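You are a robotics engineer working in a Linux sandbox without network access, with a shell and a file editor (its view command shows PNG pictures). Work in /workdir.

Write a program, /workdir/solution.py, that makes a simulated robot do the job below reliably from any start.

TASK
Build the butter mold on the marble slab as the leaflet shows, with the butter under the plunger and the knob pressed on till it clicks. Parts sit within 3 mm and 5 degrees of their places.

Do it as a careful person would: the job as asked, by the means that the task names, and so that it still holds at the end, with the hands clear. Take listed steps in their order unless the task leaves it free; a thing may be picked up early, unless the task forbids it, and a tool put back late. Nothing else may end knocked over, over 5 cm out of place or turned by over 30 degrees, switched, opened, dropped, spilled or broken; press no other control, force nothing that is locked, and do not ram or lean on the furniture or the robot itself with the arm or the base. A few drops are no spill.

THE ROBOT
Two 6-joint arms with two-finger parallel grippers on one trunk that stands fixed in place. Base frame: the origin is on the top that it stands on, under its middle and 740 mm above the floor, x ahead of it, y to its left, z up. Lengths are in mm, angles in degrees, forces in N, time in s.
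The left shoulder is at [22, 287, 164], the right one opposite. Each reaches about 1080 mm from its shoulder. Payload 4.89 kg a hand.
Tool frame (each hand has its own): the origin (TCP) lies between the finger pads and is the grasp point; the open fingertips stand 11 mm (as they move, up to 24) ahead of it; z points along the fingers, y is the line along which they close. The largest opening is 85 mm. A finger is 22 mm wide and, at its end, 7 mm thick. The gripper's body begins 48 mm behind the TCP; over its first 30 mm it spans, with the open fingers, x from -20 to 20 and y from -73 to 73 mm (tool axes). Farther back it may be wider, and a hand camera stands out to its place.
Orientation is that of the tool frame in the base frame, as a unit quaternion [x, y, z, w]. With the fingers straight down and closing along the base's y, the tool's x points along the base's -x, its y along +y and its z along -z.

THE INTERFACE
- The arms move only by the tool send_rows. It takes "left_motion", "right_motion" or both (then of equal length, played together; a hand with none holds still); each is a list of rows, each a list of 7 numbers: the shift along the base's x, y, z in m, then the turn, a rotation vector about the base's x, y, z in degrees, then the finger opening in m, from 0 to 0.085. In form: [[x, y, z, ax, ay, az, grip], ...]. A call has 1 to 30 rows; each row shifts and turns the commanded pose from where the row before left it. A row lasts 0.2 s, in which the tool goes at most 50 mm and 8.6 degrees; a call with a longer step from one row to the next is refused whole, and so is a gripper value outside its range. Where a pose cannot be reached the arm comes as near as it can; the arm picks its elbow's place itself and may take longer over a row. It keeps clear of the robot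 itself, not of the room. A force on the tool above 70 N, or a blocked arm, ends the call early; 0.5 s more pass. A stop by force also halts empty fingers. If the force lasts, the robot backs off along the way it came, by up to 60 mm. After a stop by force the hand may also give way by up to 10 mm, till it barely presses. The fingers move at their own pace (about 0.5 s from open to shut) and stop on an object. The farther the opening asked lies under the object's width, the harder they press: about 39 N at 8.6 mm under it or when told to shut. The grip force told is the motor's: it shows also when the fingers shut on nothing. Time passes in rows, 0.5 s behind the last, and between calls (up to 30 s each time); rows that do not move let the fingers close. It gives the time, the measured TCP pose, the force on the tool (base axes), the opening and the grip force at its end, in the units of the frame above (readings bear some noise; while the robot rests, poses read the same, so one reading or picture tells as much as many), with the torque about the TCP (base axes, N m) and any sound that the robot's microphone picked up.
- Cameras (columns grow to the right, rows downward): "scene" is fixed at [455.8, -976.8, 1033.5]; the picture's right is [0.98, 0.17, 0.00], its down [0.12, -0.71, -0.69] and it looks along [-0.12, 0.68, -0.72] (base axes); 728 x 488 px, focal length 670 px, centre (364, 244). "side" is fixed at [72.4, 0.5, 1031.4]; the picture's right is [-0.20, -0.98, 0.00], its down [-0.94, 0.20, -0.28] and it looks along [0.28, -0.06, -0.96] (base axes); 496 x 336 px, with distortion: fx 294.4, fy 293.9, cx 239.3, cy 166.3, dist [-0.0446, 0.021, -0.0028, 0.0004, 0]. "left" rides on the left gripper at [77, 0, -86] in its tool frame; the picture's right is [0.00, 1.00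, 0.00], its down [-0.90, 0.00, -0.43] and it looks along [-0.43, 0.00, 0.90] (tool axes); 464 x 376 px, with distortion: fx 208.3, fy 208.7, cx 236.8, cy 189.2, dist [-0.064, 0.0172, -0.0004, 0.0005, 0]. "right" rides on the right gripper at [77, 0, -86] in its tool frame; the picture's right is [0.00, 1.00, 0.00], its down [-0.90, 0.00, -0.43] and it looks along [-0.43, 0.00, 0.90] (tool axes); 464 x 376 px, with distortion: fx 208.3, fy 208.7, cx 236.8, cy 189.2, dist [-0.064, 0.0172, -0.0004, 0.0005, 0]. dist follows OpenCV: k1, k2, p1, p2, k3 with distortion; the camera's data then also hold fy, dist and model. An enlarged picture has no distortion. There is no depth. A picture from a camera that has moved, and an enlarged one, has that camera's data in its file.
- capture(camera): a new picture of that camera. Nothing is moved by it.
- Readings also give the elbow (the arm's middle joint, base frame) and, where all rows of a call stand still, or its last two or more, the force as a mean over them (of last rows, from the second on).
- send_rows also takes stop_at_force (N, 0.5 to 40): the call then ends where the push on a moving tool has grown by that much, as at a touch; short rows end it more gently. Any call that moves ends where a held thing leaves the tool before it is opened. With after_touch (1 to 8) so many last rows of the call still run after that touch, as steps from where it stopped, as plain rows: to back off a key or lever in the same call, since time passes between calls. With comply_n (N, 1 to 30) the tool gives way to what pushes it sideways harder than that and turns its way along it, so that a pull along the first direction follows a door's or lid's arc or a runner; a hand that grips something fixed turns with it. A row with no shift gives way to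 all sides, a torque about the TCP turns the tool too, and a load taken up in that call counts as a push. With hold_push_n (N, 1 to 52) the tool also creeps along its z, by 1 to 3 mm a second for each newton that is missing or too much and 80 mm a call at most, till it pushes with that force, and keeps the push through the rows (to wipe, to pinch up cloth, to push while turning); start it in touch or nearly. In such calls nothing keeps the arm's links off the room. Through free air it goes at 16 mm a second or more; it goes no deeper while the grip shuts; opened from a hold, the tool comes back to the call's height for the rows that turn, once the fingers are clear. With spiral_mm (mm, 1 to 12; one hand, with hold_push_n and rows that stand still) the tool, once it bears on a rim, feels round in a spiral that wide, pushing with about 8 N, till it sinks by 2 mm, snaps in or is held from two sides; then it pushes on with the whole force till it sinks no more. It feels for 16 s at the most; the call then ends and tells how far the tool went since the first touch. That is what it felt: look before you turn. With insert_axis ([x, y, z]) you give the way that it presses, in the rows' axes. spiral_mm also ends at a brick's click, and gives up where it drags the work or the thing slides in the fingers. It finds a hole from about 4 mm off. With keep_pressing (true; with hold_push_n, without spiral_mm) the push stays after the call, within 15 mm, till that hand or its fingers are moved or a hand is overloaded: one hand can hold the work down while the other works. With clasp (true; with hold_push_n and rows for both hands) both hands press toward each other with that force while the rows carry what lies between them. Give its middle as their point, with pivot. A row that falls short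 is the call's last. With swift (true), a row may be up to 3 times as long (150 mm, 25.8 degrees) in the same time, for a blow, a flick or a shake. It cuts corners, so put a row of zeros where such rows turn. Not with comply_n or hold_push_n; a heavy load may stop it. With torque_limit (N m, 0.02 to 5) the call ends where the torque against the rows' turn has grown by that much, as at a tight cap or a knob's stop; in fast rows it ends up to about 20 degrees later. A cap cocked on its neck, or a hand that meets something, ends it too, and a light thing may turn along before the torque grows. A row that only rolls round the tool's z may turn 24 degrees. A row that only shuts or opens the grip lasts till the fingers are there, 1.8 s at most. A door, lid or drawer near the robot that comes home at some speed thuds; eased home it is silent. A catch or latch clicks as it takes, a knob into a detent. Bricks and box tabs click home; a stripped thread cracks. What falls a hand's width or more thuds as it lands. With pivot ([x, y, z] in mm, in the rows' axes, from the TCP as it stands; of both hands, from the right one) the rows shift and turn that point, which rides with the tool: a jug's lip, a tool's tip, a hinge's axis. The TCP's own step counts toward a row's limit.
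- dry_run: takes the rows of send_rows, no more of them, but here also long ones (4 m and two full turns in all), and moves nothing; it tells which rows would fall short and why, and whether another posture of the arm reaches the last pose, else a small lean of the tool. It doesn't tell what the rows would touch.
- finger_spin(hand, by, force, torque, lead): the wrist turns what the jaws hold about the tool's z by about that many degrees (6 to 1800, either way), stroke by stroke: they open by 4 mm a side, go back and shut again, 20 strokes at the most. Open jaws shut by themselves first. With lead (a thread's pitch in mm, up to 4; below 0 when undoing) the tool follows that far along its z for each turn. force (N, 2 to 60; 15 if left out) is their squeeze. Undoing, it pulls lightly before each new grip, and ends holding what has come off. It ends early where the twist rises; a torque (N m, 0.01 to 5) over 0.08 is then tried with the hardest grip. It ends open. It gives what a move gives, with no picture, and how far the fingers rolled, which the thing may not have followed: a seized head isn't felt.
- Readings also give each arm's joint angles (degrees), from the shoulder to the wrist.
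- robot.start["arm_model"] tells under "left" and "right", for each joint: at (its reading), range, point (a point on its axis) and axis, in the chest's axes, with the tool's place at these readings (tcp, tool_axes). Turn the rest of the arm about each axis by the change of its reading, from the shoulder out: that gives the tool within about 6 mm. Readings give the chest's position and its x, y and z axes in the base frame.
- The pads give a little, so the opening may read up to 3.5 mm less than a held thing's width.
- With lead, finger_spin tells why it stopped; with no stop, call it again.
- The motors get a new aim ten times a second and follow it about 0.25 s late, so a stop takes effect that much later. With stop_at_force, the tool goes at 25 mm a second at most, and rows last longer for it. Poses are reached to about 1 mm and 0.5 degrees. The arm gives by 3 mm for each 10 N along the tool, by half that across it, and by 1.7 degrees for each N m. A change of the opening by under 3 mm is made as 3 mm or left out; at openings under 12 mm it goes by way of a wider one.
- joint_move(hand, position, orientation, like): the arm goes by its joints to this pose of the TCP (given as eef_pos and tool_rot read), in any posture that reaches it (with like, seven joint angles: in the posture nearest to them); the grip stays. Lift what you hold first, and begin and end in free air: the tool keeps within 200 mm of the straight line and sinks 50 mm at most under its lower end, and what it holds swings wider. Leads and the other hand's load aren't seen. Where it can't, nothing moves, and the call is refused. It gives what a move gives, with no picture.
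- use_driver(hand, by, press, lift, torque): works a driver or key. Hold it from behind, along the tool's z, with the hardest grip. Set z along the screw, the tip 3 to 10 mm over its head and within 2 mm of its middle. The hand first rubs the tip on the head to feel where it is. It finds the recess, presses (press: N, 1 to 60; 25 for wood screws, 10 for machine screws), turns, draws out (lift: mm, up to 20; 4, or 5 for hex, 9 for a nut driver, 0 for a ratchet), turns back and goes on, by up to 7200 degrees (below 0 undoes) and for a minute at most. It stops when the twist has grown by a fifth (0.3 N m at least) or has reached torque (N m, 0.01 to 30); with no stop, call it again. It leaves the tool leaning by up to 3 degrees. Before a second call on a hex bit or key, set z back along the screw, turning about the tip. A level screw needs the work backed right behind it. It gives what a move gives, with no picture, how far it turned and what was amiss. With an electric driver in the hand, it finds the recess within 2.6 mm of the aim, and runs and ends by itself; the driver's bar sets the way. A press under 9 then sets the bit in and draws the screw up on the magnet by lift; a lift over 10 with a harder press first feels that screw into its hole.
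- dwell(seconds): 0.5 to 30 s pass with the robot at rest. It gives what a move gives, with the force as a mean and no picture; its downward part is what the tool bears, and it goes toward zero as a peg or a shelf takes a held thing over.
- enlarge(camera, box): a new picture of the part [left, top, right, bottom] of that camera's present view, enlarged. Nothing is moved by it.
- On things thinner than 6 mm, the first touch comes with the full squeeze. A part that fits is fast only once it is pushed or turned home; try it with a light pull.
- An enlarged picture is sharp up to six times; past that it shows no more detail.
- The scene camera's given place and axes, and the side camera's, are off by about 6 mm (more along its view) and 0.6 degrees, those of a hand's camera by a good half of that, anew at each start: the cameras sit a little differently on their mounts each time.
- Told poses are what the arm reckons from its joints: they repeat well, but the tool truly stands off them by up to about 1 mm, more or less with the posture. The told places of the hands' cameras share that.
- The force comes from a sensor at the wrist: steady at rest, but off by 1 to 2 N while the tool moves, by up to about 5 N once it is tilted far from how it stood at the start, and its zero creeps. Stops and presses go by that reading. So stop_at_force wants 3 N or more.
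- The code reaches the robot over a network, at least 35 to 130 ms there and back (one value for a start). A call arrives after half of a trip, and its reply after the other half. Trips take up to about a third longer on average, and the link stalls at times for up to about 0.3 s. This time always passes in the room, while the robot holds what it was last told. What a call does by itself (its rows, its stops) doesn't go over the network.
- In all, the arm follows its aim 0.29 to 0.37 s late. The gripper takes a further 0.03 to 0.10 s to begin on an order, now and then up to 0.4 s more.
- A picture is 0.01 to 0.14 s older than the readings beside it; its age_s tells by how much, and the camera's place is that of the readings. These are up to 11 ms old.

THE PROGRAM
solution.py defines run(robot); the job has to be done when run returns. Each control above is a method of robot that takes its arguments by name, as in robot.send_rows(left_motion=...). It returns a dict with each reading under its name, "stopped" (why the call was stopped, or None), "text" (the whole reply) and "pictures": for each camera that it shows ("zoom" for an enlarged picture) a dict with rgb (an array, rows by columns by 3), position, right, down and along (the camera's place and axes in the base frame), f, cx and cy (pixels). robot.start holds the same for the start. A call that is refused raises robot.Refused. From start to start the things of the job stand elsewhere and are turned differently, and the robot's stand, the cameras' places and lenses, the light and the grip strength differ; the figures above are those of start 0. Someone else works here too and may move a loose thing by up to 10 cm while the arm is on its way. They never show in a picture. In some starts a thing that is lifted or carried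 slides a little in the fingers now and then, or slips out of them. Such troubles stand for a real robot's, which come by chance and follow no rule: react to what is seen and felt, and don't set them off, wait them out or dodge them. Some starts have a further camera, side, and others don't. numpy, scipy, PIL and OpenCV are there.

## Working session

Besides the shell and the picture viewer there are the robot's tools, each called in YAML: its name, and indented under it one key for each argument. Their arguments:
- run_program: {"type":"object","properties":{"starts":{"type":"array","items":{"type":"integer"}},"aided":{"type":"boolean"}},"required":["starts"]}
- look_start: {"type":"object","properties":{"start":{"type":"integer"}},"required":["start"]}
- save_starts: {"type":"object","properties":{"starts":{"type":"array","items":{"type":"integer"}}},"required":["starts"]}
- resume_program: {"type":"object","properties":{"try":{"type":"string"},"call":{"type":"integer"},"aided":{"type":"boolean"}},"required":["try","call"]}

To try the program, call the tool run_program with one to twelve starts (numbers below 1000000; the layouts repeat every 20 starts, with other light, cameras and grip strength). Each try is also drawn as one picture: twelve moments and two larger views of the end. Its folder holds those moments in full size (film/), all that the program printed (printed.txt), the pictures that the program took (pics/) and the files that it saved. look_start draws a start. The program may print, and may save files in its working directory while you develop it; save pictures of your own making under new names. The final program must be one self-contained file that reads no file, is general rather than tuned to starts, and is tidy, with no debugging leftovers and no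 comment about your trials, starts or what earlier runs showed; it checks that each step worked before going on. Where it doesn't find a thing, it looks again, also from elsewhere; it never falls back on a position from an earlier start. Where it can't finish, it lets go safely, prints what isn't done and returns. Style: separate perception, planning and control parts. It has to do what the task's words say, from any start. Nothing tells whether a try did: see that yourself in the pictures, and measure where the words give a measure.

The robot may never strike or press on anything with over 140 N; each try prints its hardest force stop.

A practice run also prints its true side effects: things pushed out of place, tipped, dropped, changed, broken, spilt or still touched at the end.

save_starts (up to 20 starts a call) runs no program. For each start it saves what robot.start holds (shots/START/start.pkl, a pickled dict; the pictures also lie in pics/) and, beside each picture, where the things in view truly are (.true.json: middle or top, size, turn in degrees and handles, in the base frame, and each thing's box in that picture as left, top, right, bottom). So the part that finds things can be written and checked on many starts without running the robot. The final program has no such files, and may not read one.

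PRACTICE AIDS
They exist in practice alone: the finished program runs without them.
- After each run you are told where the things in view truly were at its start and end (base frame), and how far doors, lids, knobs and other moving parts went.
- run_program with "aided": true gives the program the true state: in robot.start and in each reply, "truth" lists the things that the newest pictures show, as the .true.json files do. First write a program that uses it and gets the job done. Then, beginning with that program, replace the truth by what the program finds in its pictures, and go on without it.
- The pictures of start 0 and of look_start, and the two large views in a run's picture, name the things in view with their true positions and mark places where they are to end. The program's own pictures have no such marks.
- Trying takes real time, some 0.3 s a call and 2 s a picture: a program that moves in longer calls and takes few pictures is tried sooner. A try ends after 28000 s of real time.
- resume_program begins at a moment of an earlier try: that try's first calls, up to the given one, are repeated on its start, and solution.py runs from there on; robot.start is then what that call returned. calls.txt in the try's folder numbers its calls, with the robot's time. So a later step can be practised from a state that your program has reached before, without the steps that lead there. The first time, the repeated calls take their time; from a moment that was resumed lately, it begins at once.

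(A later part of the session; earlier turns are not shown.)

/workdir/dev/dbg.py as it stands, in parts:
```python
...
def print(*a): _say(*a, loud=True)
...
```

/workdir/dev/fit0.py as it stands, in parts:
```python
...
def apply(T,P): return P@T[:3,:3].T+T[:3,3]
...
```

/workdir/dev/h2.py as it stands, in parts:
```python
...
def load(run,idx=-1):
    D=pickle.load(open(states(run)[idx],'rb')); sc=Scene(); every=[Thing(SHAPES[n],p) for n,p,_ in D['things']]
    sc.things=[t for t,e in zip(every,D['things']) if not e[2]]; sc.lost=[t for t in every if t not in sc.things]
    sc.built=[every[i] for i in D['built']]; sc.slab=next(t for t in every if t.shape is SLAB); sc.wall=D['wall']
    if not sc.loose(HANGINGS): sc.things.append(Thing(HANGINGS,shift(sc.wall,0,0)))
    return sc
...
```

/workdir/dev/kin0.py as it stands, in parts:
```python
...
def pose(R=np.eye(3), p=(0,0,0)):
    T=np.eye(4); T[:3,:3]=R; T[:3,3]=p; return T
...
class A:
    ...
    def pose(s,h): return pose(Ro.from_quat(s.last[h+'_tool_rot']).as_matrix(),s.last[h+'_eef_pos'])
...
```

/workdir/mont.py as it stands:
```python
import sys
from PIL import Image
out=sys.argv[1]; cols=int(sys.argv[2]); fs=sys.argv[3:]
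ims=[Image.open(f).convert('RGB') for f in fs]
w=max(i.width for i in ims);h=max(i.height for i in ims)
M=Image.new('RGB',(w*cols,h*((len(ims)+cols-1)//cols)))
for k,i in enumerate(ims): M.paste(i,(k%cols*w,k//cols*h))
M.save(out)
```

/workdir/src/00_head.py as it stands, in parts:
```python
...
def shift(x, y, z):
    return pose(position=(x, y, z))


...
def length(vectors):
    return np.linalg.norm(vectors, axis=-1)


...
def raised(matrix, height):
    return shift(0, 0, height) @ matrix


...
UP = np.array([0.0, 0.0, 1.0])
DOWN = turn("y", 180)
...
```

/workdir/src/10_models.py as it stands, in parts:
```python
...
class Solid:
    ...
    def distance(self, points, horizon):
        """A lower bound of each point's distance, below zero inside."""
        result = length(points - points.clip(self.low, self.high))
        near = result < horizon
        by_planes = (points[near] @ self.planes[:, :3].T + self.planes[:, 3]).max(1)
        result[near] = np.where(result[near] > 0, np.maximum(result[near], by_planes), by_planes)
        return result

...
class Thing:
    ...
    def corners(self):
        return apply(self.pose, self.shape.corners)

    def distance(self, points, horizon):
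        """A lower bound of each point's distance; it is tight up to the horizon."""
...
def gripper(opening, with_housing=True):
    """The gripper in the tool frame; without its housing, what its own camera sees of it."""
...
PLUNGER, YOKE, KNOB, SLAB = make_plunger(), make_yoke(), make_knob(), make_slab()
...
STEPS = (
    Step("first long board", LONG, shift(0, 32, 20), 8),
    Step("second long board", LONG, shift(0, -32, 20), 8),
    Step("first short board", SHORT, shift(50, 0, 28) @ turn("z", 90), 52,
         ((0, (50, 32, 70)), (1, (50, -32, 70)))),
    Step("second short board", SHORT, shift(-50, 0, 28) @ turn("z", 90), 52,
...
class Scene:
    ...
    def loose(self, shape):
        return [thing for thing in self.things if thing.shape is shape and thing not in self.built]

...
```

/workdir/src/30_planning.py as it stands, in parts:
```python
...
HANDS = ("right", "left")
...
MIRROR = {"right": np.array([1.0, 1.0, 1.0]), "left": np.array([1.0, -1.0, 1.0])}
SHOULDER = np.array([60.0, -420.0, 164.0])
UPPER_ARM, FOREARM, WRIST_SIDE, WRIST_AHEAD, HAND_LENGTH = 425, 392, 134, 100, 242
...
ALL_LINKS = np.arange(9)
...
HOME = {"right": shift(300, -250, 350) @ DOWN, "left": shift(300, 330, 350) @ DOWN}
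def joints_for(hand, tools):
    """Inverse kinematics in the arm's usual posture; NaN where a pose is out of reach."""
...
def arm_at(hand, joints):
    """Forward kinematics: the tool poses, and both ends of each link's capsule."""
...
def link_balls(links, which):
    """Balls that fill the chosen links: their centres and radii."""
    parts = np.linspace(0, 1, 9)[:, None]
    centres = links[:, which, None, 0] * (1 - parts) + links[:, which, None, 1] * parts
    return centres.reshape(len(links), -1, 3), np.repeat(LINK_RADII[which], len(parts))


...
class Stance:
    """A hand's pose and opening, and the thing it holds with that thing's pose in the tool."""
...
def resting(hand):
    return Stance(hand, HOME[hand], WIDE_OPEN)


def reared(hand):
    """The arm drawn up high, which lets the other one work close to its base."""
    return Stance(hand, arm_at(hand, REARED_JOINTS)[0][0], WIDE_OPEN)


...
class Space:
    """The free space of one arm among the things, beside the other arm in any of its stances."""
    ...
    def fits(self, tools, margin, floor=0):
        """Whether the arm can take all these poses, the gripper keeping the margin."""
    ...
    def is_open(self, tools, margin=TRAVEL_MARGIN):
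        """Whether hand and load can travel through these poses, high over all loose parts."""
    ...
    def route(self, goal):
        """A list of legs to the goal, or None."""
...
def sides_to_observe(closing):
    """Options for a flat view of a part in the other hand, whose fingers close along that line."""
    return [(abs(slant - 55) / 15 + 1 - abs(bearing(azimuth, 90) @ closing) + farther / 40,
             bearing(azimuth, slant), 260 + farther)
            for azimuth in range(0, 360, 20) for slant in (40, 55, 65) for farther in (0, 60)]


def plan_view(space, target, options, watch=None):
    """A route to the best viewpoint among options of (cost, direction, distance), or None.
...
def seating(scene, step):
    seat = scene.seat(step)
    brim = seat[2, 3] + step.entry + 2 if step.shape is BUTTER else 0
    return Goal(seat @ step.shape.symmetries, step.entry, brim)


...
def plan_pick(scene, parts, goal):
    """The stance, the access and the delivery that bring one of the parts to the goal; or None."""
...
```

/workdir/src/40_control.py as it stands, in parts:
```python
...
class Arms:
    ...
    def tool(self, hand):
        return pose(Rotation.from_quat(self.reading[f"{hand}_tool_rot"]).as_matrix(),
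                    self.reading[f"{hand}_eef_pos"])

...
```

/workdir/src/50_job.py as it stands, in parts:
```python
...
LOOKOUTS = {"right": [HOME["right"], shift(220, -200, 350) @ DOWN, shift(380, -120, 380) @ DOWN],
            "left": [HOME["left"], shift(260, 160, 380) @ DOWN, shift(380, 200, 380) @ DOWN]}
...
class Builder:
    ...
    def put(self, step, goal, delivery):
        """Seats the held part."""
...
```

```bash
cd /workdir/dev && cat > t23.py <<'E'
from h3 import *
def reach(hand,T):
    x,_,z,tcp=(np.reshape(T,(-1,4,4))[:,:3]*MIRROR[hand][:,None]).transpose(2,0,1); w=tcp-HAND_LENGTH*z-SHOULDER
    return np.sqrt(length(w[:,:2])**2-WRIST_SIDE**2)
T=pose(Rotation.from_quat([-0.358, 0.832, -0.315, 0.285]).as_matrix(),[204.7, 208.3, 249.3])
print(reach('left',T), arm_at('left',[-0.4, -96.3, 153.4, 104.6, 71.0, 54.5])[0].round(1), T.round(1))
print(joints_for('left',shift(543.2,139.8,268.9)@DOWN))
for h in HANDS:
    print(h,reach(h,HOME[h]),reach(h,np.array(LOOKOUTS[h])),reach(h,reared(h).tool), joints_for(h,HOME[h]))
sc=load('033_start69'); step=STEPS[6]; y=sc.loose(YOKE)[0]; put(y,(242.5,-241.7,14.3),(15.1,0,0))
goal=seating(sc,step); st,way,D=plan_pick(sc,[y],goal)
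st=replace(st,tool=D.way.above)
sp=Space(sc,resting('left'),[st,replace(st,tool=D.way.tool),replace(st,tool=D.way.outside)])
legs=plan_view(sp,apply(D.target,YOKE.centre)+goal.entry/2*UP,sides_to_observe(D.way.tool[:3,1]),apply(raised(D.target,goal.entry+5),YOKE.corners[::5]))
for l in legs: print(np.c_[l[::3,:3,3],joints_for('left',l[::3]),reach('left',l[::3])].round())
E
python3 t23.py; ls ../runs/033_start60 ../runs/025_start50 | grep -v jpg
```

```text
[26.1] [[[ -0.6  -0.4   0.7 204.4]
  [ -0.8   0.5  -0.3 208.2]
  [ -0.2  -0.7  -0.6 249.4]
  [  0.    0.    0.    1. ]]] [[ -0.6  -0.4   0.7 204.7]
 [ -0.8   0.5  -0.3 208.3]
 [ -0.2  -0.7  -0.6 249.3]
 [  0.    0.    0.    1. ]]
[[ 16.23   7.75  93.16 100.91  90.    16.23]]
right [261.81] [261.81 236.74 417.66] [255.27] [[  8.21 -31.87 112.02  80.15  90.     8.21]]
left [218.5] [218.5  299.41 364.48] [255.27] [[-10.96 -38.09 114.29  76.2   90.   -10.96]]
[[300. 330. 350. -11. -38. 114.  76.  90. -11. 219.]
 [289. 328. 343.  -9. -39. 116.  76.  92.  -5. 213.]
 [279. 326. 336.  -7. -40. 117.  76.  93.   2. 208.]
 [268. 324. 329.  -5. -41. 118.  76.  95.   9. 203.]
 [258. 322. 323.  -2. -42. 120.  77.  97.  16. 197.]
 [247. 320. 316.   0. -43. 121.  77.  98.  23. 192.]
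 [237. 318. 309.   3. -44. 122.  77. 100.  31. 187.]
 [226. 316. 302.   6. -45. 124.  77. 102.  38. 183.]
 [215. 314. 295.  10. -46. 125.  77. 103.  46. 179.]
 [205. 312. 288.  13. -47. 126.  77. 105.  54. 175.]
 [194. 309. 281.  17. -47. 128.  77. 107.  63. 173.]]
[[191. 309. 279.  19. -48. 128.  77. 107.  66. 172.]
 [192. 296. 274.  26. -48. 130.  82. 109.  73. 174.]
 [193. 283. 269.  32. -48. 132.  87. 112.  79. 176.]
 [195. 270. 264.  38. -47. 134.  92. 114.  85. 178.]
 [196. 257. 260.  44. -47. 136.  98. 117.  90. 180.]
 [198. 244. 255.  48. -47. 139. 104. 120.  95. 181.]
 [199. 231. 250.  53. -46. 141. 111. 122.  98. 182.]
 [200. 218. 245.  56. -45. 144. 118. 125. 101. 181.]
 [202. 205. 240.  59. -43. 147. 127. 127. 104. 180.]
 [203. 192. 235.  61. -41. 150. 138. 128. 105. 178.]
 [204. 179. 231.  63. -38. 154. 150. 129. 106. 175.]]
../runs/025_start50:
calls.txt
film.png
level_54.pkl
level_55.pkl
log.txt
printed.txt
solution.py
state_120.pkl
state_161.pkl
state_191.pkl
state_241.pkl
state_270.pkl
state_302.pkl
state_332.pkl
state_61.pkl
state_89.pkl

../runs/033_start60:
calls.txt
film.png
level_72.pkl
level_73.pkl
log.txt
printed.txt
solution.py
state_122.pkl
state_217.pkl
state_279.pkl
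state_326.pkl
state_357.pkl
state_390.pkl
state_421.pkl
state_62.pkl
state_89.pkl
```

```bash
cd /workdir && ls shots/0/pics shots | head -60; python3 mont.py /tmp/m.png 2 shots/0/pics/000_scene.png shots/0/pics/000_side.png shots/9/pics/000_scene.png shots/15/pics/000_scene.png
```

```text
shots:
0
1
10
11
12
13
14
15
16
17
18
19
2
21
3
4
40
41
42
43
44
45
46
47
48
49
5
50
51
52
53
54
55
56
57
58
59
6
7
8
9

shots/0/pics:
000_left.json
000_left.png
000_left.true.json
000_right.json
000_right.png
000_right.true.json
000_scene.json
000_scene.png
000_scene.true.json
000_side.json
000_side.png
000_side.true.json
```

View /tmp/m.png

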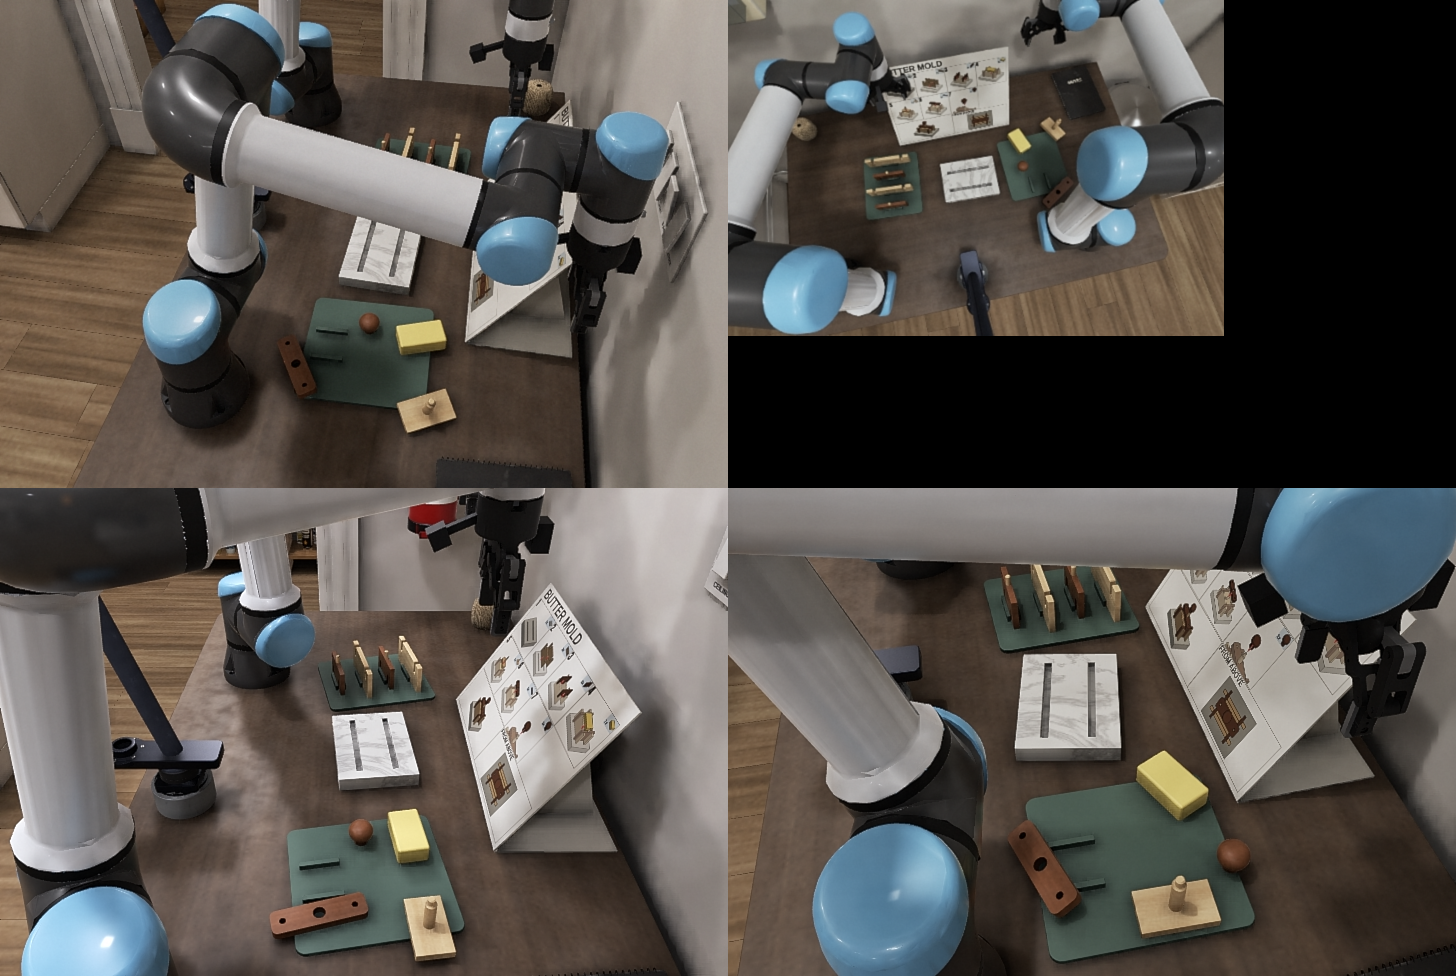

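```bash
cd /workdir && awk -F'[][ ]+' '$2>=120 && $2<=280' runs/033_start60/log.txt | cut -c1-190
```

```text
[122   226]   measure long board 0.90 off [-0.51 -0.22  0.37 -0.15  0.03 -0.02] # 35 0.6s 
[122   226] STATE 2 built
[128   244] plan_pick ('left', 'short board', array([383., 217.,  51.]), 'lean', 2, 'open', 30, '', 'handovers', 0, 'seat lean', 0) 0.2s
[132   257]   fit short board 0.83 [381.2 217.2  41.5] [86.8  0.1 -0.3] # 36 0.9s locate
[132   257] plan_pick ('left', 'short board', array([381., 217.,  52.]), 'lean', 0, 'open', 30, '', 'handovers', 0, 'seat lean', 0) 0.2s
[133   260]   fingers left 30 gap 30.0 N 0.0
[135   265]   fit short board 0.85 [381.3 216.7  41.6] [86.9 -0.4  0.7] # 37 0.1s confirm_unmoved
[136   269]   feel left free left [ 0.66 -0.81 -0.28] F [ 0.2 -0.6 -0.7] 
[137   271]   fingers left 0 gap 10.0 N 35.4
[138   271]       >> send_rows stopped in row 15 (left hand): the held thing left the tool; the commanded pose is now the measured one []
[139   276] Trying again: the left hand was stopped on its way.
[139   276] Trying again: the short board slipped out of the fingers.
[145   282]   fit short board 0.65 [421.7 219.6  11.5] [86.1  4.2 86.9] # 38 1.0s spot
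[147   282]   fit short board 0.74 [423.5 239.4  11.4] [88.7 -1.8 90.4] # 39 0.8s spot
[147   282] plan_pick ('left', 'short board', array([275., 223.,  51.]), 'lean', 0, 'open', 30, '', 'handovers', 0, 'seat lean', 0) 0.2s
[151   297]   fit short board 0.82 [273.  223.6  41.8] [87.  -0.2  0.2] # 40 0.9s locate
[151   297] plan_pick ('left', 'short board', array([273., 224.,  52.]), 'lean', 0, 'open', 30, '', 'handovers', 0, 'seat lean', 0) 0.2s
[152   300]   fingers left 30 gap 30.4 N 0.1
[155   309]   fit short board 0.81 [273.2 222.8  41.6] [87.  -0.1  0.5] # 41 0.1s confirm_unmoved
[156   313]   feel left free left [-0.49 -1.18 -1.25] F [ 1.1  0.1 -0.6] 
[157   314]   fingers left 0 gap 10.0 N 36.3
[161   330]   fit slab 0.80 [316.6 -57.4  14. ] [87.9 -0.  -0. ] # 42 0.4s confirm_slab
[163   330]   measure short board 0.13 off [  9.17   6.75  76.09   7.48 -15.03  -0.37] # 43 3.1s 
[163   330] Trying again: the short board is not to be seen in the fingers.
[166   344]   fit slab 0.80 [316.6 -57.4  14. ] [87.9 -0.  -0. ] # 44 0.1s confirm_slab
[168   344]   measure short board 0.19 off [-13.74  -0.2   78.84  -0.72  26.83   3.14] # 45 3.2s 
[168   344] Trying again: the short board is not to be seen in the fingers.
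[170   352]       >> send_rows stopped in row 6 (left hand): the held thing left the tool; the commanded pose is now the measured one []
[171   358] Trying again: the right hand was stopped on its way.
[171   358] Trying again: the short board slipped out of the fingers.
[178   366]   fit short board 0.71 [306.9  78.2  10.2] [ 2.4  0.5 91.7] # 46 0.9s spot
[179   366]   fit short board 0.70 [421.5 218.2  11.3] [87.7  1.  86.8] # 47 0.5s spot
[179   366] plan_pick ('left', 'short board', array([417., 282.,  30.]), 'lean', 1, 'open', 72, '', 'handovers', 1, 'seat lean', 0) 17.3s
[183   393]   fit short board 0.94 [415.5 223.1  24.3] [88.   0.1 90.6] # 48 0.9s locate
[183   393] plan_pick ('left', 'short board', array([407., 203.,  42.]), 'lean', 0, 'open', 72, '', 'handovers', 1, 'seat lean', 10) 4.3s
[184   400]   fingers left 72 gap 72.0 N 0.0
[186   405]   fit short board 0.95 [415.4 223.4  24.9] [88.  -0.2 90.3] # 49 0.1s confirm_unmoved
[187   410]   feel left free left [-0.67 -0.6  -0.42] F [ 0.2 -0.4 -0.2] 
[188   411]   fingers left 42 gap 52.0 N 32.4
[191   420]   fingers right 30 gap 30.4 N 0.0
[194   426]   measure short board 0.82 off [-0.36 -0.23  1.1  -0.46  0.28  0.13] # 50 0.8s 
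[195   430]   feel right free left [-0.45 -0.71 -0.29] F [ 1.6 -0.7  1.6] 
[196   432]   fingers right 0 gap 10.0 N 35.6
[197   433]   fingers left 72 gap 72.0 N 0.1
[200   442] HANDOVER done
[204   457]   fit slab 0.58 [316.6 -57.4  14. ] [87.9 -0.  -0. ] # 51 0.6s confirm_slab
[204   457]   fit slab 0.57 [316.8 -57.4  14. ] [87.9  0.  -0. ] # 52 1.5s locate
[206   457]   measure short board 0.75 off [ 1.64  1.74 83.64  1.35 -0.61  0.3 ] # 53 1.3s 
[207   463]   feel right free left [ 1.13 -0.02 -0.94] F [-0.1  0.1 -0.1] 
[209   463]   measure short board 0.77 off [ 0.85 -0.34 56.86  0.01  0.1  -0.09] # 54 1.3s 
[210   466]   feel right free left [ 0.86 -0.42 -0.93] F [-0.2  0.3 -0.1] 
[211   471]   feel right stop left [  0.19   0.17 -25.13] F [-0.3 -0.1 -0.4] 
[212   474]   ease right [305.9  -6.9  77.9] F [-0.2  0.2 -0.4] 
[213   476]   feel right stop left [-0.1   0.   -1.93] F [-0.1  0.3  0.3] 
[214   477]   fingers right 30 gap 30.0 N 0.1
[217   479]   measure short board 0.81 off [ 0.58 -0.58  0.34 -0.5  -0.11 -0.23] # 55 0.8s 
[217   479] STATE 3 built
[226   500]   fit short board 0.85 [307.6  76.    4.2] [ 2.6 -0.  90.3] # 56 1.0s locate
[226   500] plan_pick None 1.3s
[228   508]   fingers right 20 gap 20.0 N 0.1
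[230   516]   feel right free left [-0.84  0.04  0.43] F [-0.2  0.   0.5] 
[231   519]   feel right stop left [-1.14 -0.26 -7.17] F [-0.2 -0.1  1.1] 
[233   523]   feel right free left [-0.86  0.5  -0.9 ] F [1.3 0.3 2.8] 
[235   526] DRAG short board [268.46  73.74   4.16] 17 [-39.96  -1.8    0.  ]
[235   526] Trying again: the short board had to be slid into the clear.
[243   541]   fit short board 0.90 [268.3  73.4   3.8] [ 2.6 -0.  90.5] # 57 1.0s locate
[243   541] plan_pick ('right', 'short board', array([225.,  79.,  24.]), 'lean', 0, 'open', 72, '', 'handovers', 1, 'seat lean', 9) 16.6s
[245   564]   fingers right 72 gap 72.4 N 0.1
[247   569]   fit short board 0.95 [269.9  73.2   3.9] [ 2.5 -0.3 89.9] # 58 0.1s confirm_unmoved
[248   573]   feel right free left [ 0.21 -0.02 -0.44] F [-0.1  0.  -0.2] 
[249   575]   fingers right 42 gap 52.0 N 31.1
[253   591]   fingers left 30 gap 30.0 N 0.0
[256   594]   measure short board 0.82 off [ 2.37 -3.1  -0.76 -0.25  0.15 -4.78] # 59 0.7s 
[257   599]   feel left free left [ 0.28 -1.33 -0.93] F [ 0.2 -0.5  1.4] 
[258   601]   fingers left 0 gap 10.0 N 35.8
[259   603]   fingers right 72 gap 72.0 N 0.0
[263   614] HANDOVER done
[267   629]   fit slab 0.65 [316.6 -57.4  14. ] [87.9 -0.  -0. ] # 60 0.5s confirm_slab
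[267   629]   fit slab 0.63 [316.1 -58.6  14. ] [87.8 -0.  -0. ] # 61 1.6s locate
[269   629]   measure short board 0.68 off [-0.96 -0.88 83.12  0.71 -0.03 -0.07] # 62 3.9s 
[270   638]   feel left free left [ 0.36  1.21 -0.73] F [ 0.   0.3 -1. ] 
[272   638]   measure short board 0.69 off [-0.17 -0.77 56.71  0.35 -0.13 -0.24] # 63 4.2s 
[273   644]   feel left free left [ 0.12  0.92 -0.55] F [ 0.6  0.3 -1.1] 
[275   653]   feel left stop left [-0.21  0.44 -2.55] F [-0.1 -0.1  0.1] 
[276   655]   fingers left 30 gap 30.0 N 0.0
[279   657]   measure short board 0.79 off [-0.14  0.02  0.12  0.17  0.01 -0.11] # 64 1.5s 
[279   657] STATE 4 built
```

```bash
cd /workdir && awk -F'[][ ]+' '$2>=155 && $2<=400' runs/033_start63/log.txt | cut -c1-170
```

```text
[159   322]   fit short board 0.81 [258.5 300.1  41.2] [79.1 -0.   0.2] # 35 1.3s locate
[159   322] plan_pick ('left', 'short board', array([258., 300.,  52.]), 'lean', 0, 'open', 30, '', 'handovers', 0, 'seat lean', 0) 0.2s
[160   325]   fingers left 30 gap 30.4 N 0.1
[162   327]   fit short board 0.81 [259.2 300.6  41.1] [79.1 -0.4  0. ] # 36 0.1s confirm_unmoved
[163   331]   feel left free left [ 0.2   0.82 -0.4 ] F [0.7 0.  0.4] 
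[164   333]   fingers left 0 gap 9.9 N 30.6
[168   349]   fit slab 0.43 [314.6  24.4  14. ] [102.2   0.   -0. ] # 37 0.5s confirm_slab
[168   349]   fit slab 0.44 [314.8  24.4  14. ] [102.1  -0.   -0. ] # 38 1.6s locate
[170   349]   measure short board 0.36 off [-0.23  0.08 79.25  0.44  5.11  1.06] # 39 4.2s 
[170   349] Trying again: the short board is not to be seen in the fingers.
[173   365]   fit slab 0.42 [314.6  24.4  14. ] [102.2   0.   -0. ] # 40 0.5s confirm_slab
[173   365]   fit slab 0.42 [314.6  24.7  14. ] [102.1  -0.   -0. ] # 41 1.6s locate
[175   365]   measure short board 0.82 off [-1.34 -0.52 60.32  0.34  4.24  0.2 ] # 42 4.5s 
[175   365] Trying again: the short board has slid in the fingers.
[180   384]   fit slab 0.55 [314.6  24.4  14. ] [102.2   0.   -0. ] # 43 0.5s confirm_slab
[180   384]   fit slab 0.55 [314.7  24.7  14. ] [102.2  -0.   -0. ] # 44 1.5s locate
[182   384]   measure short board 0.86 off [ 0.3  -0.85 84.29  0.17 -0.21 -0.21] # 45 0.9s 
[183   389]   feel left free left [ 0.2  -0.4   0.62] F [0.4 0.4 0.5] 
[185   389]   measure short board 0.86 off [ 0.03  0.8  55.54  0.53 -0.09 -0.25] # 46 0.9s 
[186   391]   feel left free left [-0.01 -0.19  0.27] F [0.7 0.1 0.1] 
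[188   400]   feel left stop left [-0.    0.54 -2.43] F [0.6 0.2 0.8] 
[189   401]   fingers left 29.9 gap 29.9 N 0.1
[192   403]   measure short board 0.85 off [-0.19 -0.54  0.04 -0.23  0.19  0.28] # 47 0.9s 
[192   403] STATE 4 built
[201   425]   fit butter 0.98 [ 391.9 -165.7   23.3] [101.9   0.   -0.3] # 48 0.6s locate
[201   425] plan_pick ('right', 'butter', array([ 392., -166.,   47.]), 'lean', 0, 'open', 68, '', 'handovers', 0, 'seat lean', 0) 0.3s
[202   428]   fingers right 68 gap 68.1 N 0.1
[204   434]   fit butter 0.96 [ 392.5 -165.7   23.7] [101.8   0.    0.3] # 49 0.1s confirm_unmoved
[205   439]   feel right free left [1.   0.98 0.66] F [0.3 0.5 0.5] 
[206   440]   fingers right 42.5 gap 45.3 N 7.9
[208   443]       >> send_rows stopped in row 6 (right hand): the held thing left the tool; the commanded pose is now the measured one ['heard: thud']
[209   446] Trying again: the right hand was stopped on its way.
[209   446] Trying again: the butter slipped out of the fingers.
[215   452]   fit butter 0.96 [ 391.3 -165.7   21.5] [101.5   0.8   1.9] # 50 0.4s spot
[219   464]   fit butter 0.98 [ 390.9 -166.1   23.6] [101.8  -0.1  -0.1] # 51 0.6s locate
[219   464] plan_pick ('right', 'butter', array([ 391., -166.,   47.]), 'lean', 0, 'open', 68, '', 'handovers', 0, 'seat lean', 0) 0.1s
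[220   467]   fingers right 68 gap 68.1 N 0.0
[222   469]   fit butter 0.96 [ 391.3 -165.6   23.6] [101.8   0.1   0.2] # 52 0.1s confirm_unmoved
[223   473]   feel right free left [ 0.35  0.5  -0.82] F [-0.2  0.2  0.7] 
[224   475]   fingers right 42.5 gap 45.3 N 7.8
[226   479]       >> send_rows stopped in row 12 (right hand): the held thing left the tool; the commanded pose is now the measured one ['heard: thud']
[227   484] Trying again: the right hand was stopped on its way.
[227   484] Trying again: the butter slipped out of the fingers.
[233   488]   fit butter 0.96 [ 382.3 -146.2   21.4] [82.9 -0.7  0.9] # 53 0.4s spot
[237   500]   fit butter 0.98 [ 381.8 -146.7   23.6] [82.7  0.1  0. ] # 54 0.6s locate
[237   500] plan_pick ('right', 'butter', array([ 382., -147.,   47.]), 'lean', 0, 'open', 68, '', 'handovers', 0, 'seat lean', 0) 0.1s
[238   502]   fingers right 68 gap 68.1 N 0.0
[240   505]   fit butter 0.96 [ 381.8 -146.2   23.7] [82.7  0.2  0.2] # 55 0.1s confirm_unmoved
[241   509]   feel right free left [-0.38 -0.49 -0.28] F [0.1 0.3 0.8] 
[242   511]   fingers right 42.5 gap 45.3 N 7.9
[247   532]   fit slab 0.74 [314.6  24.4  14. ] [102.2   0.   -0. ] # 56 0.5s confirm_slab
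[249   532]   measure butter 0.62 off [  1.93   1.11 101.48   0.85   0.46   1.38] # 57 3.3s 
[249   532] Trying again: the butter has slid in the fingers.
[254   558]   fit slab 0.62 [314.6  24.4  14. ] [102.2   0.   -0. ] # 58 0.5s confirm_slab
[254   558]   fit slab 0.62 [314.3  24.3  14. ] [102.   0.  -0.] # 59 1.3s locate
[256   558]   measure butter 0.76 off [ -0.45  -2.59 102.57  -1.82  -1.74  -4.45] # 60 1.2s 
[258   566]   feel right free left [-1.51 -1.13  0.54] F [-0.2  0.3 -0.2] 
[260   566]   measure butter 0.73 off [ 0.99 -1.13 54.9  -1.63  0.6   2.67] # 61 1.3s 
[262   570]   feel right free left [-1.37 -0.98  0.06] F [ 0.1  0.4 -0.6] 
[264   570]   measure butter 0.72 off [ 0.65 -1.62 55.94 -0.47  0.1   0.22] # 62 1.3s 
[265   573]   feel right free left [-0.93 -0.91  0.54] F [ 0.1  0.3 -0.4] 
[266   577]   feel right free left [-0.44 -0.73  1.16] F [ 0.2  0.  -0.3] 
[267   578]   fingers right 65.3 gap 66.0 N 0.1
[270   580]   measure butter 0.67 off [-1.33 -2.09  0.    0.    0.    1.55] # 63 1.5s 
[276   598]   level butter [-1.66 -2.56  0.    0.    0.    1.6 ] 
[278   604]   fingers left 20 gap 20.5 N 0.1
[280   610]   feel left free left [-0.36  0.94  0.12] F [0.3 0.1 0.5] 
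[281   612]   feel left stop left [ 0.04  0.84 -6.38] F [0.4 0.2 0.4] 
[283   615]   feel left free left [-0.65  0.88 -0.8 ] F [1.8 0.5 2.7] 
[285   618] DRAG butter [315.24  23.54  43.  ] 1 [-2.85  1.08 -0.  ]
[289   627]   level butter [-1.53  1.15  0.    0.    0.    2.28] 
[291   633]   fingers right 20 gap 20.0 N 0.1
[293   639]   feel right free left [-0.52  0.47 -0.08] F [-0.2  0.2  0.5] 
[294   641]   feel right stop left [-0.52  0.27 -6.48] F [-0.2  0.2  1.5] 
[296   644]   feel right free left [-0.6   0.44 -0.9 ] F [-0.1 -0.4  2.7] 
[298   647] DRAG butter [315.18  23.97  43.  ] 1 [ 0.8   1.74 -0.  ]
[302   657]   level butter [-1.03  0.12  0.    0.    0.    2.45] 
[302   657] STATE 5 built
[309   670]   fit plunger 0.94 [ 365.  -338.8   41.4] [139.7   0.1   0.1] # 67 0.8s locate
[309   670] plan_pick ('right', 'plunger', array([ 365., -339.,   61.]), 'lean', 0, 'open', 36, '', 'handovers', 0, 'seat lean', 0) 0.2s
[310   673]   fingers right 36 gap 36.1 N 0.0
[312   678]   fit plunger 0.92 [ 364.9 -339.3   41.8] [139.7   0.1   0. ] # 68 0.1s confirm_unmoved
[313   681]   feel right free left [-1.01 -0.36 -0.17] F [0.  0.3 0.4] 
[314   682]   fingers right 6 gap 16.1 N 26.5
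[319   703]   fit slab 0.69 [314.6  24.4  14. ] [102.2   0.   -0. ] # 69 0.5s confirm_slab
[319   703]   fit slab 0.69 [314.4  24.2  14. ] [102.1   0.   -0. ] # 70 1.3s locate
[321   703]   measure plunger 0.87 off [-0.28  0.57 67.84 -0.16  0.09  0.25] # 71 1.0s 
[322   709]   feel right free left [-0.93 -0.63 -0.34] F [-0.2  0.3  0.3] 
[324   709]   measure plunger 0.91 off [-0.36  0.62 26.01 -0.19  0.04  0.47] # 72 0.9s 
[325   711]   feel right free left [-0.7  -0.37  0.09] F [-0.1  0.3  0. ] 
[326   716]   feel right stop left [-0.66 -0.49 -2.01] F [0.4 0.2 1.3] 
[327   717]   fingers right 36 gap 35.6 N 0.1
[330   719]   measure plunger 0.93 off [-0.42  0.94  0.63  0.03 -0.16  0.08] # 73 0.9s 
[330   719] STATE 6 built
[339   739]   fit yoke 0.97 [ 204.7 -283.5   16.7] [147.2   4.  -17.8] # 74 0.6s locate
[339   739] plan_pick ('right', 'yoke', array([ 215., -297.,   36.]), 'lean', 48, 'open', 56, '', 'handovers', 0, 'seat lean', 49) 1.8s
[340   743]   fingers right 56 gap 56.4 N 0.1
[343   753]   fit yoke 0.84 [ 205.2 -283.8   16.3] [147.4   4.1 -17.8] # 75 0.1s confirm_unmoved
[344   760]   feel right free left [-0.74 -1.6  -0.75] F [3.6 0.5 0.2] 
[345   761]   fingers right 26 gap 36.1 N 26.7
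[348   774]       >> send_rows stopped in row 10 (right hand): the held thing left the tool; the commanded pose is now the measured one []
[349   778] Trying again: the right hand was stopped on its way.
[349   778] Trying again: the yoke slipped out of the fingers.
[355   784]   fit yoke 0.92 [ 315.  -286.3   12.5] [14.7 -4.6 18.2] # 76 0.2s spot
[359   800]   fit yoke 0.97 [ 313.8 -285.2   20.4] [13.9  0.1 20.1] # 77 0.6s locate
[359   800] plan_pick ('right', 'yoke', array([ 316., -292.,   40.]), 'lean', 20, 'open', 56, '', 'handovers', 0, 'seat lean', 0) 0.3s
[360   802]   fingers right 56 gap 56.4 N 0.0
[362   805]   fit yoke 0.94 [ 313.5 -285.9   20.4] [14.   0.1 20.3] # 78 0.1s confirm_unmoved
[363   810]   feel right free left [ 0.44 -1.19 -1.19] F [ 1.7 -0.1  0.7] 
[364   812]   fingers right 26 gap 36.1 N 27.2
[366   816]       >> send_rows stopped in row 17 (right hand): the held thing left the tool; the commanded pose is now the measured one ['heard: thud']
[367   821] Trying again: the right hand was stopped on its way.
[367   821] Trying again: the yoke slipped out of the fingers.
[373   826]   fit yoke 0.96 [ 348.4 -151.9   11.9] [62.4 -1.3 -6.4] # 79 0.2s spot
[377   832]   fit yoke 0.96 [ 346.7 -152.6   14.6] [62.2 -0.  -0. ] # 80 0.7s locate
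[377   832] plan_pick ('right', 'yoke', array([ 347., -153.,   34.]), 'lean', 0, 'open', 56, '', 'handovers', 0, 'seat lean', 0) 0.2s
[378   834]   fingers right 56 gap 56.4 N 0.0
[378   834] Trying again: there is no free way for the right hand.
[386   852]   fit yoke 0.97 [ 347.  -152.4   14.5] [62.2 -0.  -0. ] # 81 0.6s locate
[386   852] plan_pick ('right', 'yoke', array([ 347., -152.,   34.]), 'lean', 0, 'open', 56, '', 'handovers', 0, 'seat lean', 0) 0.2s
[387   854]   fingers right 56 gap 56.4 N 0.1
[389   857]   fit yoke 0.93 [ 347.1 -152.3   14.6] [62.2  0.1 -0.1] # 82 0.1s confirm_unmoved
[390   862]   feel right free left [-0.12 -0.1  -0.19] F [0.5 0.8 0.7] 
[391   863]   fingers right 26 gap 36.1 N 27.2
[396   882]   fit slab 0.79 [314.6  24.4  14. ] [102.2   0.   -0. ] # 83 0.4s confirm_slab
[398   882]   measure yoke 0.92 off [ 0.31 -1.44 73.99 -0.5   0.13  0.04] # 84 0.8s 
[399   885]   feel right free left [0.2  0.02 0.31] F [0.1 0.5 0.3] 
```

```bash
cd /workdir && awk -F'[][ ]+' '$2>=240 && $2<=325' runs/033_start68/log.txt | cut -c1-170; python3 mont.py /tmp/m.png 1 runs/033_start60/o043* runs/033_start60/o045* runs/033_start63/o039*
```

```text
[242   542]   fit plunger 0.95 [ 314.4 -278.1   41.2] [134.1   0.   -0. ] # 57 0.9s locate
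[242   542] plan_pick ('right', 'plunger', array([ 314., -278.,   60.]), 'lean', 0, 'open', 36, '', 'handovers', 0, 'seat lean', 0) 0.2s
[243   545]   fingers right 36 gap 36.5 N 0.0
[245   548]   fit plunger 0.09 [ 311.1 -276.6   41.2] [134.7   1.4   3.6] # 58 0.1s confirm_unmoved
[245   548] Trying again: the plunger has moved.
[248   553] gone ['plunger'] # 59
[251   553]   fit plunger 0.55 [ 117.4 -614.9   23.8] [-0.1  0.4 89.8] # 60 0.6s spot
[252   553]   fit plunger 0.94 [ 336.4 -233.2   39.8] [135.7   0.1   0. ] # 61 0.5s spot
[257   568]   fit plunger 0.95 [ 335.3 -233.2   41.3] [135.7   0.1   0.1] # 62 0.8s locate
[257   568] plan_pick ('right', 'plunger', array([ 335., -233.,   60.]), 'lean', 0, 'open', 36, '', 'handovers', 0, 'seat lean', 0) 0.2s
[258   571]   fingers right 36 gap 36.5 N 0.1
[261   582]   fit plunger 0.95 [ 336.3 -233.2   41.8] [135.7   0.1   0. ] # 63 0.1s confirm_unmoved
[262   585]   feel right free left [0.03 0.33 0.55] F [0.  0.7 1.5] 
[263   587]   fingers right 6 gap 16.0 N 35.1
[268   604]   fit slab 0.72 [269.8  82.   14. ] [84.7  0.  -0. ] # 64 0.4s confirm_slab
[270   604]   measure plunger 0.54 off [ 1.21  0.69 51.51  1.09  4.88  5.12] # 65 4.3s 
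[270   604] Trying again: the plunger has slid in the fingers.
[275   621]   fit slab 0.65 [269.8  82.   14. ] [84.7  0.  -0. ] # 66 0.5s confirm_slab
[275   621]   fit slab 0.62 [270.6  82.4  14. ] [84.7  0.  -0. ] # 67 1.4s locate
[277   621]   measure plunger 0.91 off [ 1.02 -0.92 57.83 -0.94 -4.9  -0.1 ] # 68 4.2s 
[277   621] Trying again: the plunger has slid in the fingers.
[282   642]   fit slab 0.71 [269.8  82.   14. ] [84.7  0.  -0. ] # 69 0.4s confirm_slab
[284   642]   measure plunger 0.91 off [ 0.24  0.07 66.81  0.09 -0.26  0.13] # 70 1.0s 
[285   646]   feel right free left [ 0.08 -0.19  0.4 ] F [0.3 0.9 1.2] 
[287   646]   measure plunger 0.93 off [-0.12  0.12 25.64  0.2   0.17  0.1 ] # 71 1.0s 
[288   648]   feel right free left [0.28 0.11 0.15] F [0.1 1.1 1.2] 
[289   653]   feel right stop left [ 0.03 -0.42 -2.15] F [-0.2  0.9  3.3] 
[290   654]   fingers right 36.0 gap 36.5 N 0.0
[293   656]   measure plunger 0.92 off [-0.25  0.05  0.41 -0.04 -0.2   1.18] # 72 1.1s 
[293   656] STATE 6 built
[295   664] Trying again: there is no free way for the left hand.
[302   676]   fit yoke 0.88 [ 121.1 -235.8   10.7] [62.3 -2.6 -4.1] # 73 0.7s locate
[302   676] plan_pick ('right', 'yoke', array([ 123., -229.,   32.]), 'lean', 17, 'open', 56, '', 'handovers', 0, 'seat lean', 20) 0.6s
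[303   679]   fingers right 56 gap 56.0 N 0.1
[305   682]   fit yoke 0.96 [ 120.7 -235.9   11. ] [62.3 -2.7 -4.3] # 74 0.1s confirm_unmoved
[306   688]   feel right free left [-0.01 -1.06  0.08] F [-1.7  1.3  1.9] 
[307   689]   fingers right 26 gap 36.0 N 34.0
[308   692] Trying again: there is no free way for the right hand.
[314   719]   fit slab 0.73 [269.8  82.   14. ] [84.7  0.  -0. ] # 75 0.5s confirm_slab
[316   719]   measure yoke 0.90 off [-1.07 -0.31 77.12  0.04  0.03  0.06] # 76 0.9s 
[317   723]   feel right free left [ 0.2  -1.02  0.18] F [ 0.5 -0.2  0.5] 
[319   723]   measure yoke 0.92 off [-1.07 -0.24 48.76  0.31  0.05  0.05] # 77 0.9s 
[320   725]   feel right free left [ 0.59 -0.24  0.45] F [ 0.7 -0.2  0.5] 
[322   734]   feel right stop left [ 0.47 -0.59 -2.35] F [ 0.4 -0.3  1.3] 
[323   735]   fingers right 56.0 gap 56.0 N 0.1
```

View /tmp/m.png

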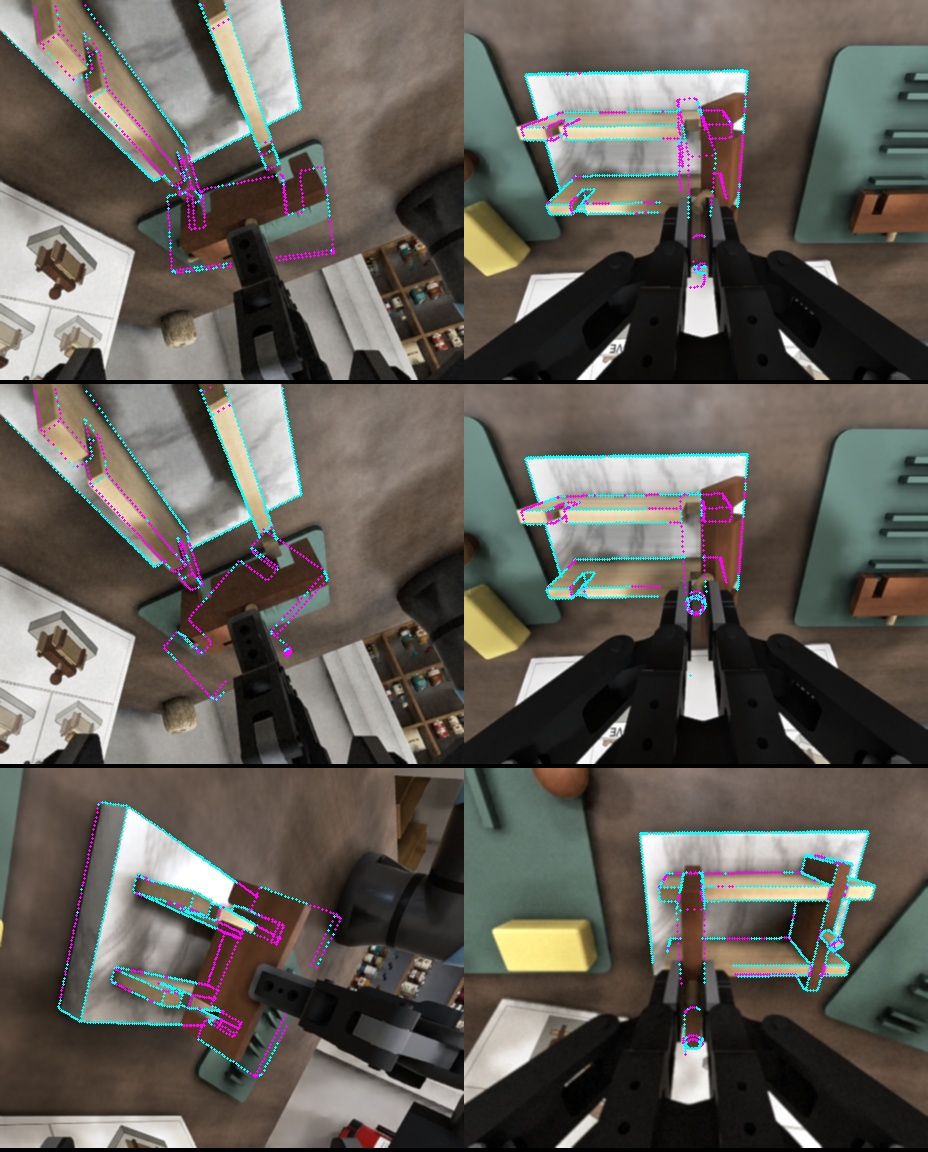

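resume_program:
  try: "033_start63"
  call: 378

```text
start 63: the program ran to its end; ended at 834 s after 0 calls; force stops 0; side effects: none; picture: runs/035_start63/film.png
truly, at the start (base frame, mm): marble slab middle [315.0, 25.0, 14.0], turned -78.0 degrees; long mold board middle [417.0, 270.0, 38.0], turned -101.0 degrees; short mold board middle [364.0, 280.0, 42.0], turned -101.0 degrees; long mold board middle [311.0, 290.0, 38.0], turned -101.0 degrees; short mold board middle [258.0, 300.0, 42.0], turned -101.0 degrees; cold butter block middle [392.0, -166.0, 23.0], turned -78.0 degrees; butter plunger middle [365.0, -339.0, 42.0], turned 140.0 degrees; mold yoke middle [204.0, -284.0, 16.0], turned -33.0 degrees; plunger knob middle [234.0, -145.0, 26.0], turned -14.0 degrees; butter mold leaflet middle [591.0, -28.0, 133.0], turned -90.0 degrees; ball of twine middle [626.0, 560.0, 35.0], turned -160.0 degrees; green parts board middle [335.0, -234.0, 9.0], turned -78.0 degrees; green rack board middle [337.0, 285.0, 10.0], turned -101.0 degrees; notebook middle [581.0, -500.0, 7.0], turned -86.0 degrees
truly, at the end (base frame, mm): marble slab middle [315.0, 25.0, 14.0], turned -78.0 degrees; long mold board middle [283.0, 18.0, 50.0], turned 102.0 degrees; short mold board middle [304.0, 73.0, 62.0], turned -168.0 degrees; long mold board middle [346.0, 31.0, 50.0], turned 102.0 degrees; short mold board middle [325.0, -25.0, 62.0], turned -168.0 degrees; cold butter block middle [315.0, 24.0, 43.0], turned -75.0 degrees; butter plunger middle [315.0, 25.0, 92.0], turned -78.0 degrees; mold yoke middle [347.0, -152.0, 14.0], turned 62.0 degrees; plunger knob middle [234.0, -145.0, 26.0], turned -14.0 degrees; green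 parts board middle [335.0, -234.0, 9.0], turned -78.0 degrees; butter mold leaflet middle [591.0, -28.0, 133.0], turned -90.0 degrees; notebook middle [581.0, -500.0, 7.0], turned -86.0 degrees; green rack board middle [338.0, 285.0, 10.0], turned -101.0 degrees
stopped None
clock 834.4
left_eef_pos [300.5, 330.2, 350.1]
left_tool_rot [0.0, 1.0, 0.0, 0.002]
left_contact_force [0.5, 0.3, -0.2]
left_mean force [0.46, 0.35, -0.26]
left_torque [-0.06, 0.07, 0.0]
left_finger_gap 85.1
left_gripper_force 0.0
left_joint angles [-11.0, -38.2, 0.0, 114.3, 76.3, 90.0, -11.0]
left_elbow [-197.0, 362.9, 498.0]
right_eef_pos [453.0, -257.5, 115.9]
right_tool_rot [0.251, 0.928, 0.195, -0.195]
right_contact_force [2.1, 0.7, 0.1]
right_mean force [2.05, 0.6, 0.23]
right_torque [-0.06, 0.29, 0.17]
right_finger_gap 56.4
right_gripper_force 0.0
right_joint angles [-10.6, 4.0, 0.0, 121.8, 103.6, 66.2, 14.9]
right_elbow [90.1, -419.0, 587.9]
right joints allow a turn about the tool's z of [160.0, -190.0]
chest position [0.1, -0.0, 164.0]
chest axes [[1.0, 0.0, 0.0], [0.0, 1.0, 0.0], [0.0, 0.0, 1.0]]
right [[-10.54510928   3.93867916 121.86725339 103.74488206  66.19472994
   15.01895637]]
left [[-11.03812269 -38.1857731  114.36381005  76.40297992  89.95612029
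  -11.03803655]]
```

```bash
cd /workdir/dev && cat > t24.py <<'E'
from h3 import *
T=pose(Rotation.from_quat([0.251, 0.928, 0.195, -0.195]).as_matrix(),[453.0, -257.5, 115.9])
sc=load('033_start63',6); step=STEPS[6]; print(len(sc.built),sc.wall); y=sc.loose(YOKE)[0]; put(y,(346.7,-152.6,14.6),(62.2,0,0))
goal=seating(sc,step); st,way,D=plan_pick(sc,[y],goal)
sp=Space(sc,Stance('right',T,56.4),[resting('left')])
print(sp.is_open(T,10),sp.is_open(T,14),sp.is_open(way.outside,10),sp.is_open(way.outside,14),way.outside[:3,3],joints_for('right',way.outside))
for k in range(5): print(sp.route(way.outside) is not None)
for z in (0,5,10,20,40): print(z,sp.is_open(raised(T,z),10),sp.fits(raised(T,z),-50))
for t in sp.things: print(t, t.distance(apply(T,gripper(56).skin),50).min().round(1), (t.distance(link_balls(arm_at('right',joints_for('right',T))[1],ALL_LINKS[2:])[0][0],200)-link_balls(arm_at('right',joints_for('right',T))[1],ALL_LINKS[2:])[1]).min().round(1))
E
python3 t24.py
```

```text
6 667.0
True True True True [ 346.7  -152.6   102.78] [[ 23.02  -5.35 133.55 128.19  90.   -39.18]]
True
True
True
True
True
0 True True
5 True True
10 True True
20 False False
40 False False
camera post 134.7 145.6
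leaflet 50.0 72.8
things on the wall 151.0 31.1
slab 178.2 217.4
long board 197.4 267.5
long board 217.8 220.6
short board 176.0 229.6
short board 269.0 291.2
plunger 219.6 253.7
yoke 93.2 191.3
knob 215.7 154.1
rack 377.1 414.6
tray 50.1 144.8
butter 239.4 277.1
gripper 510.9 490.2
```

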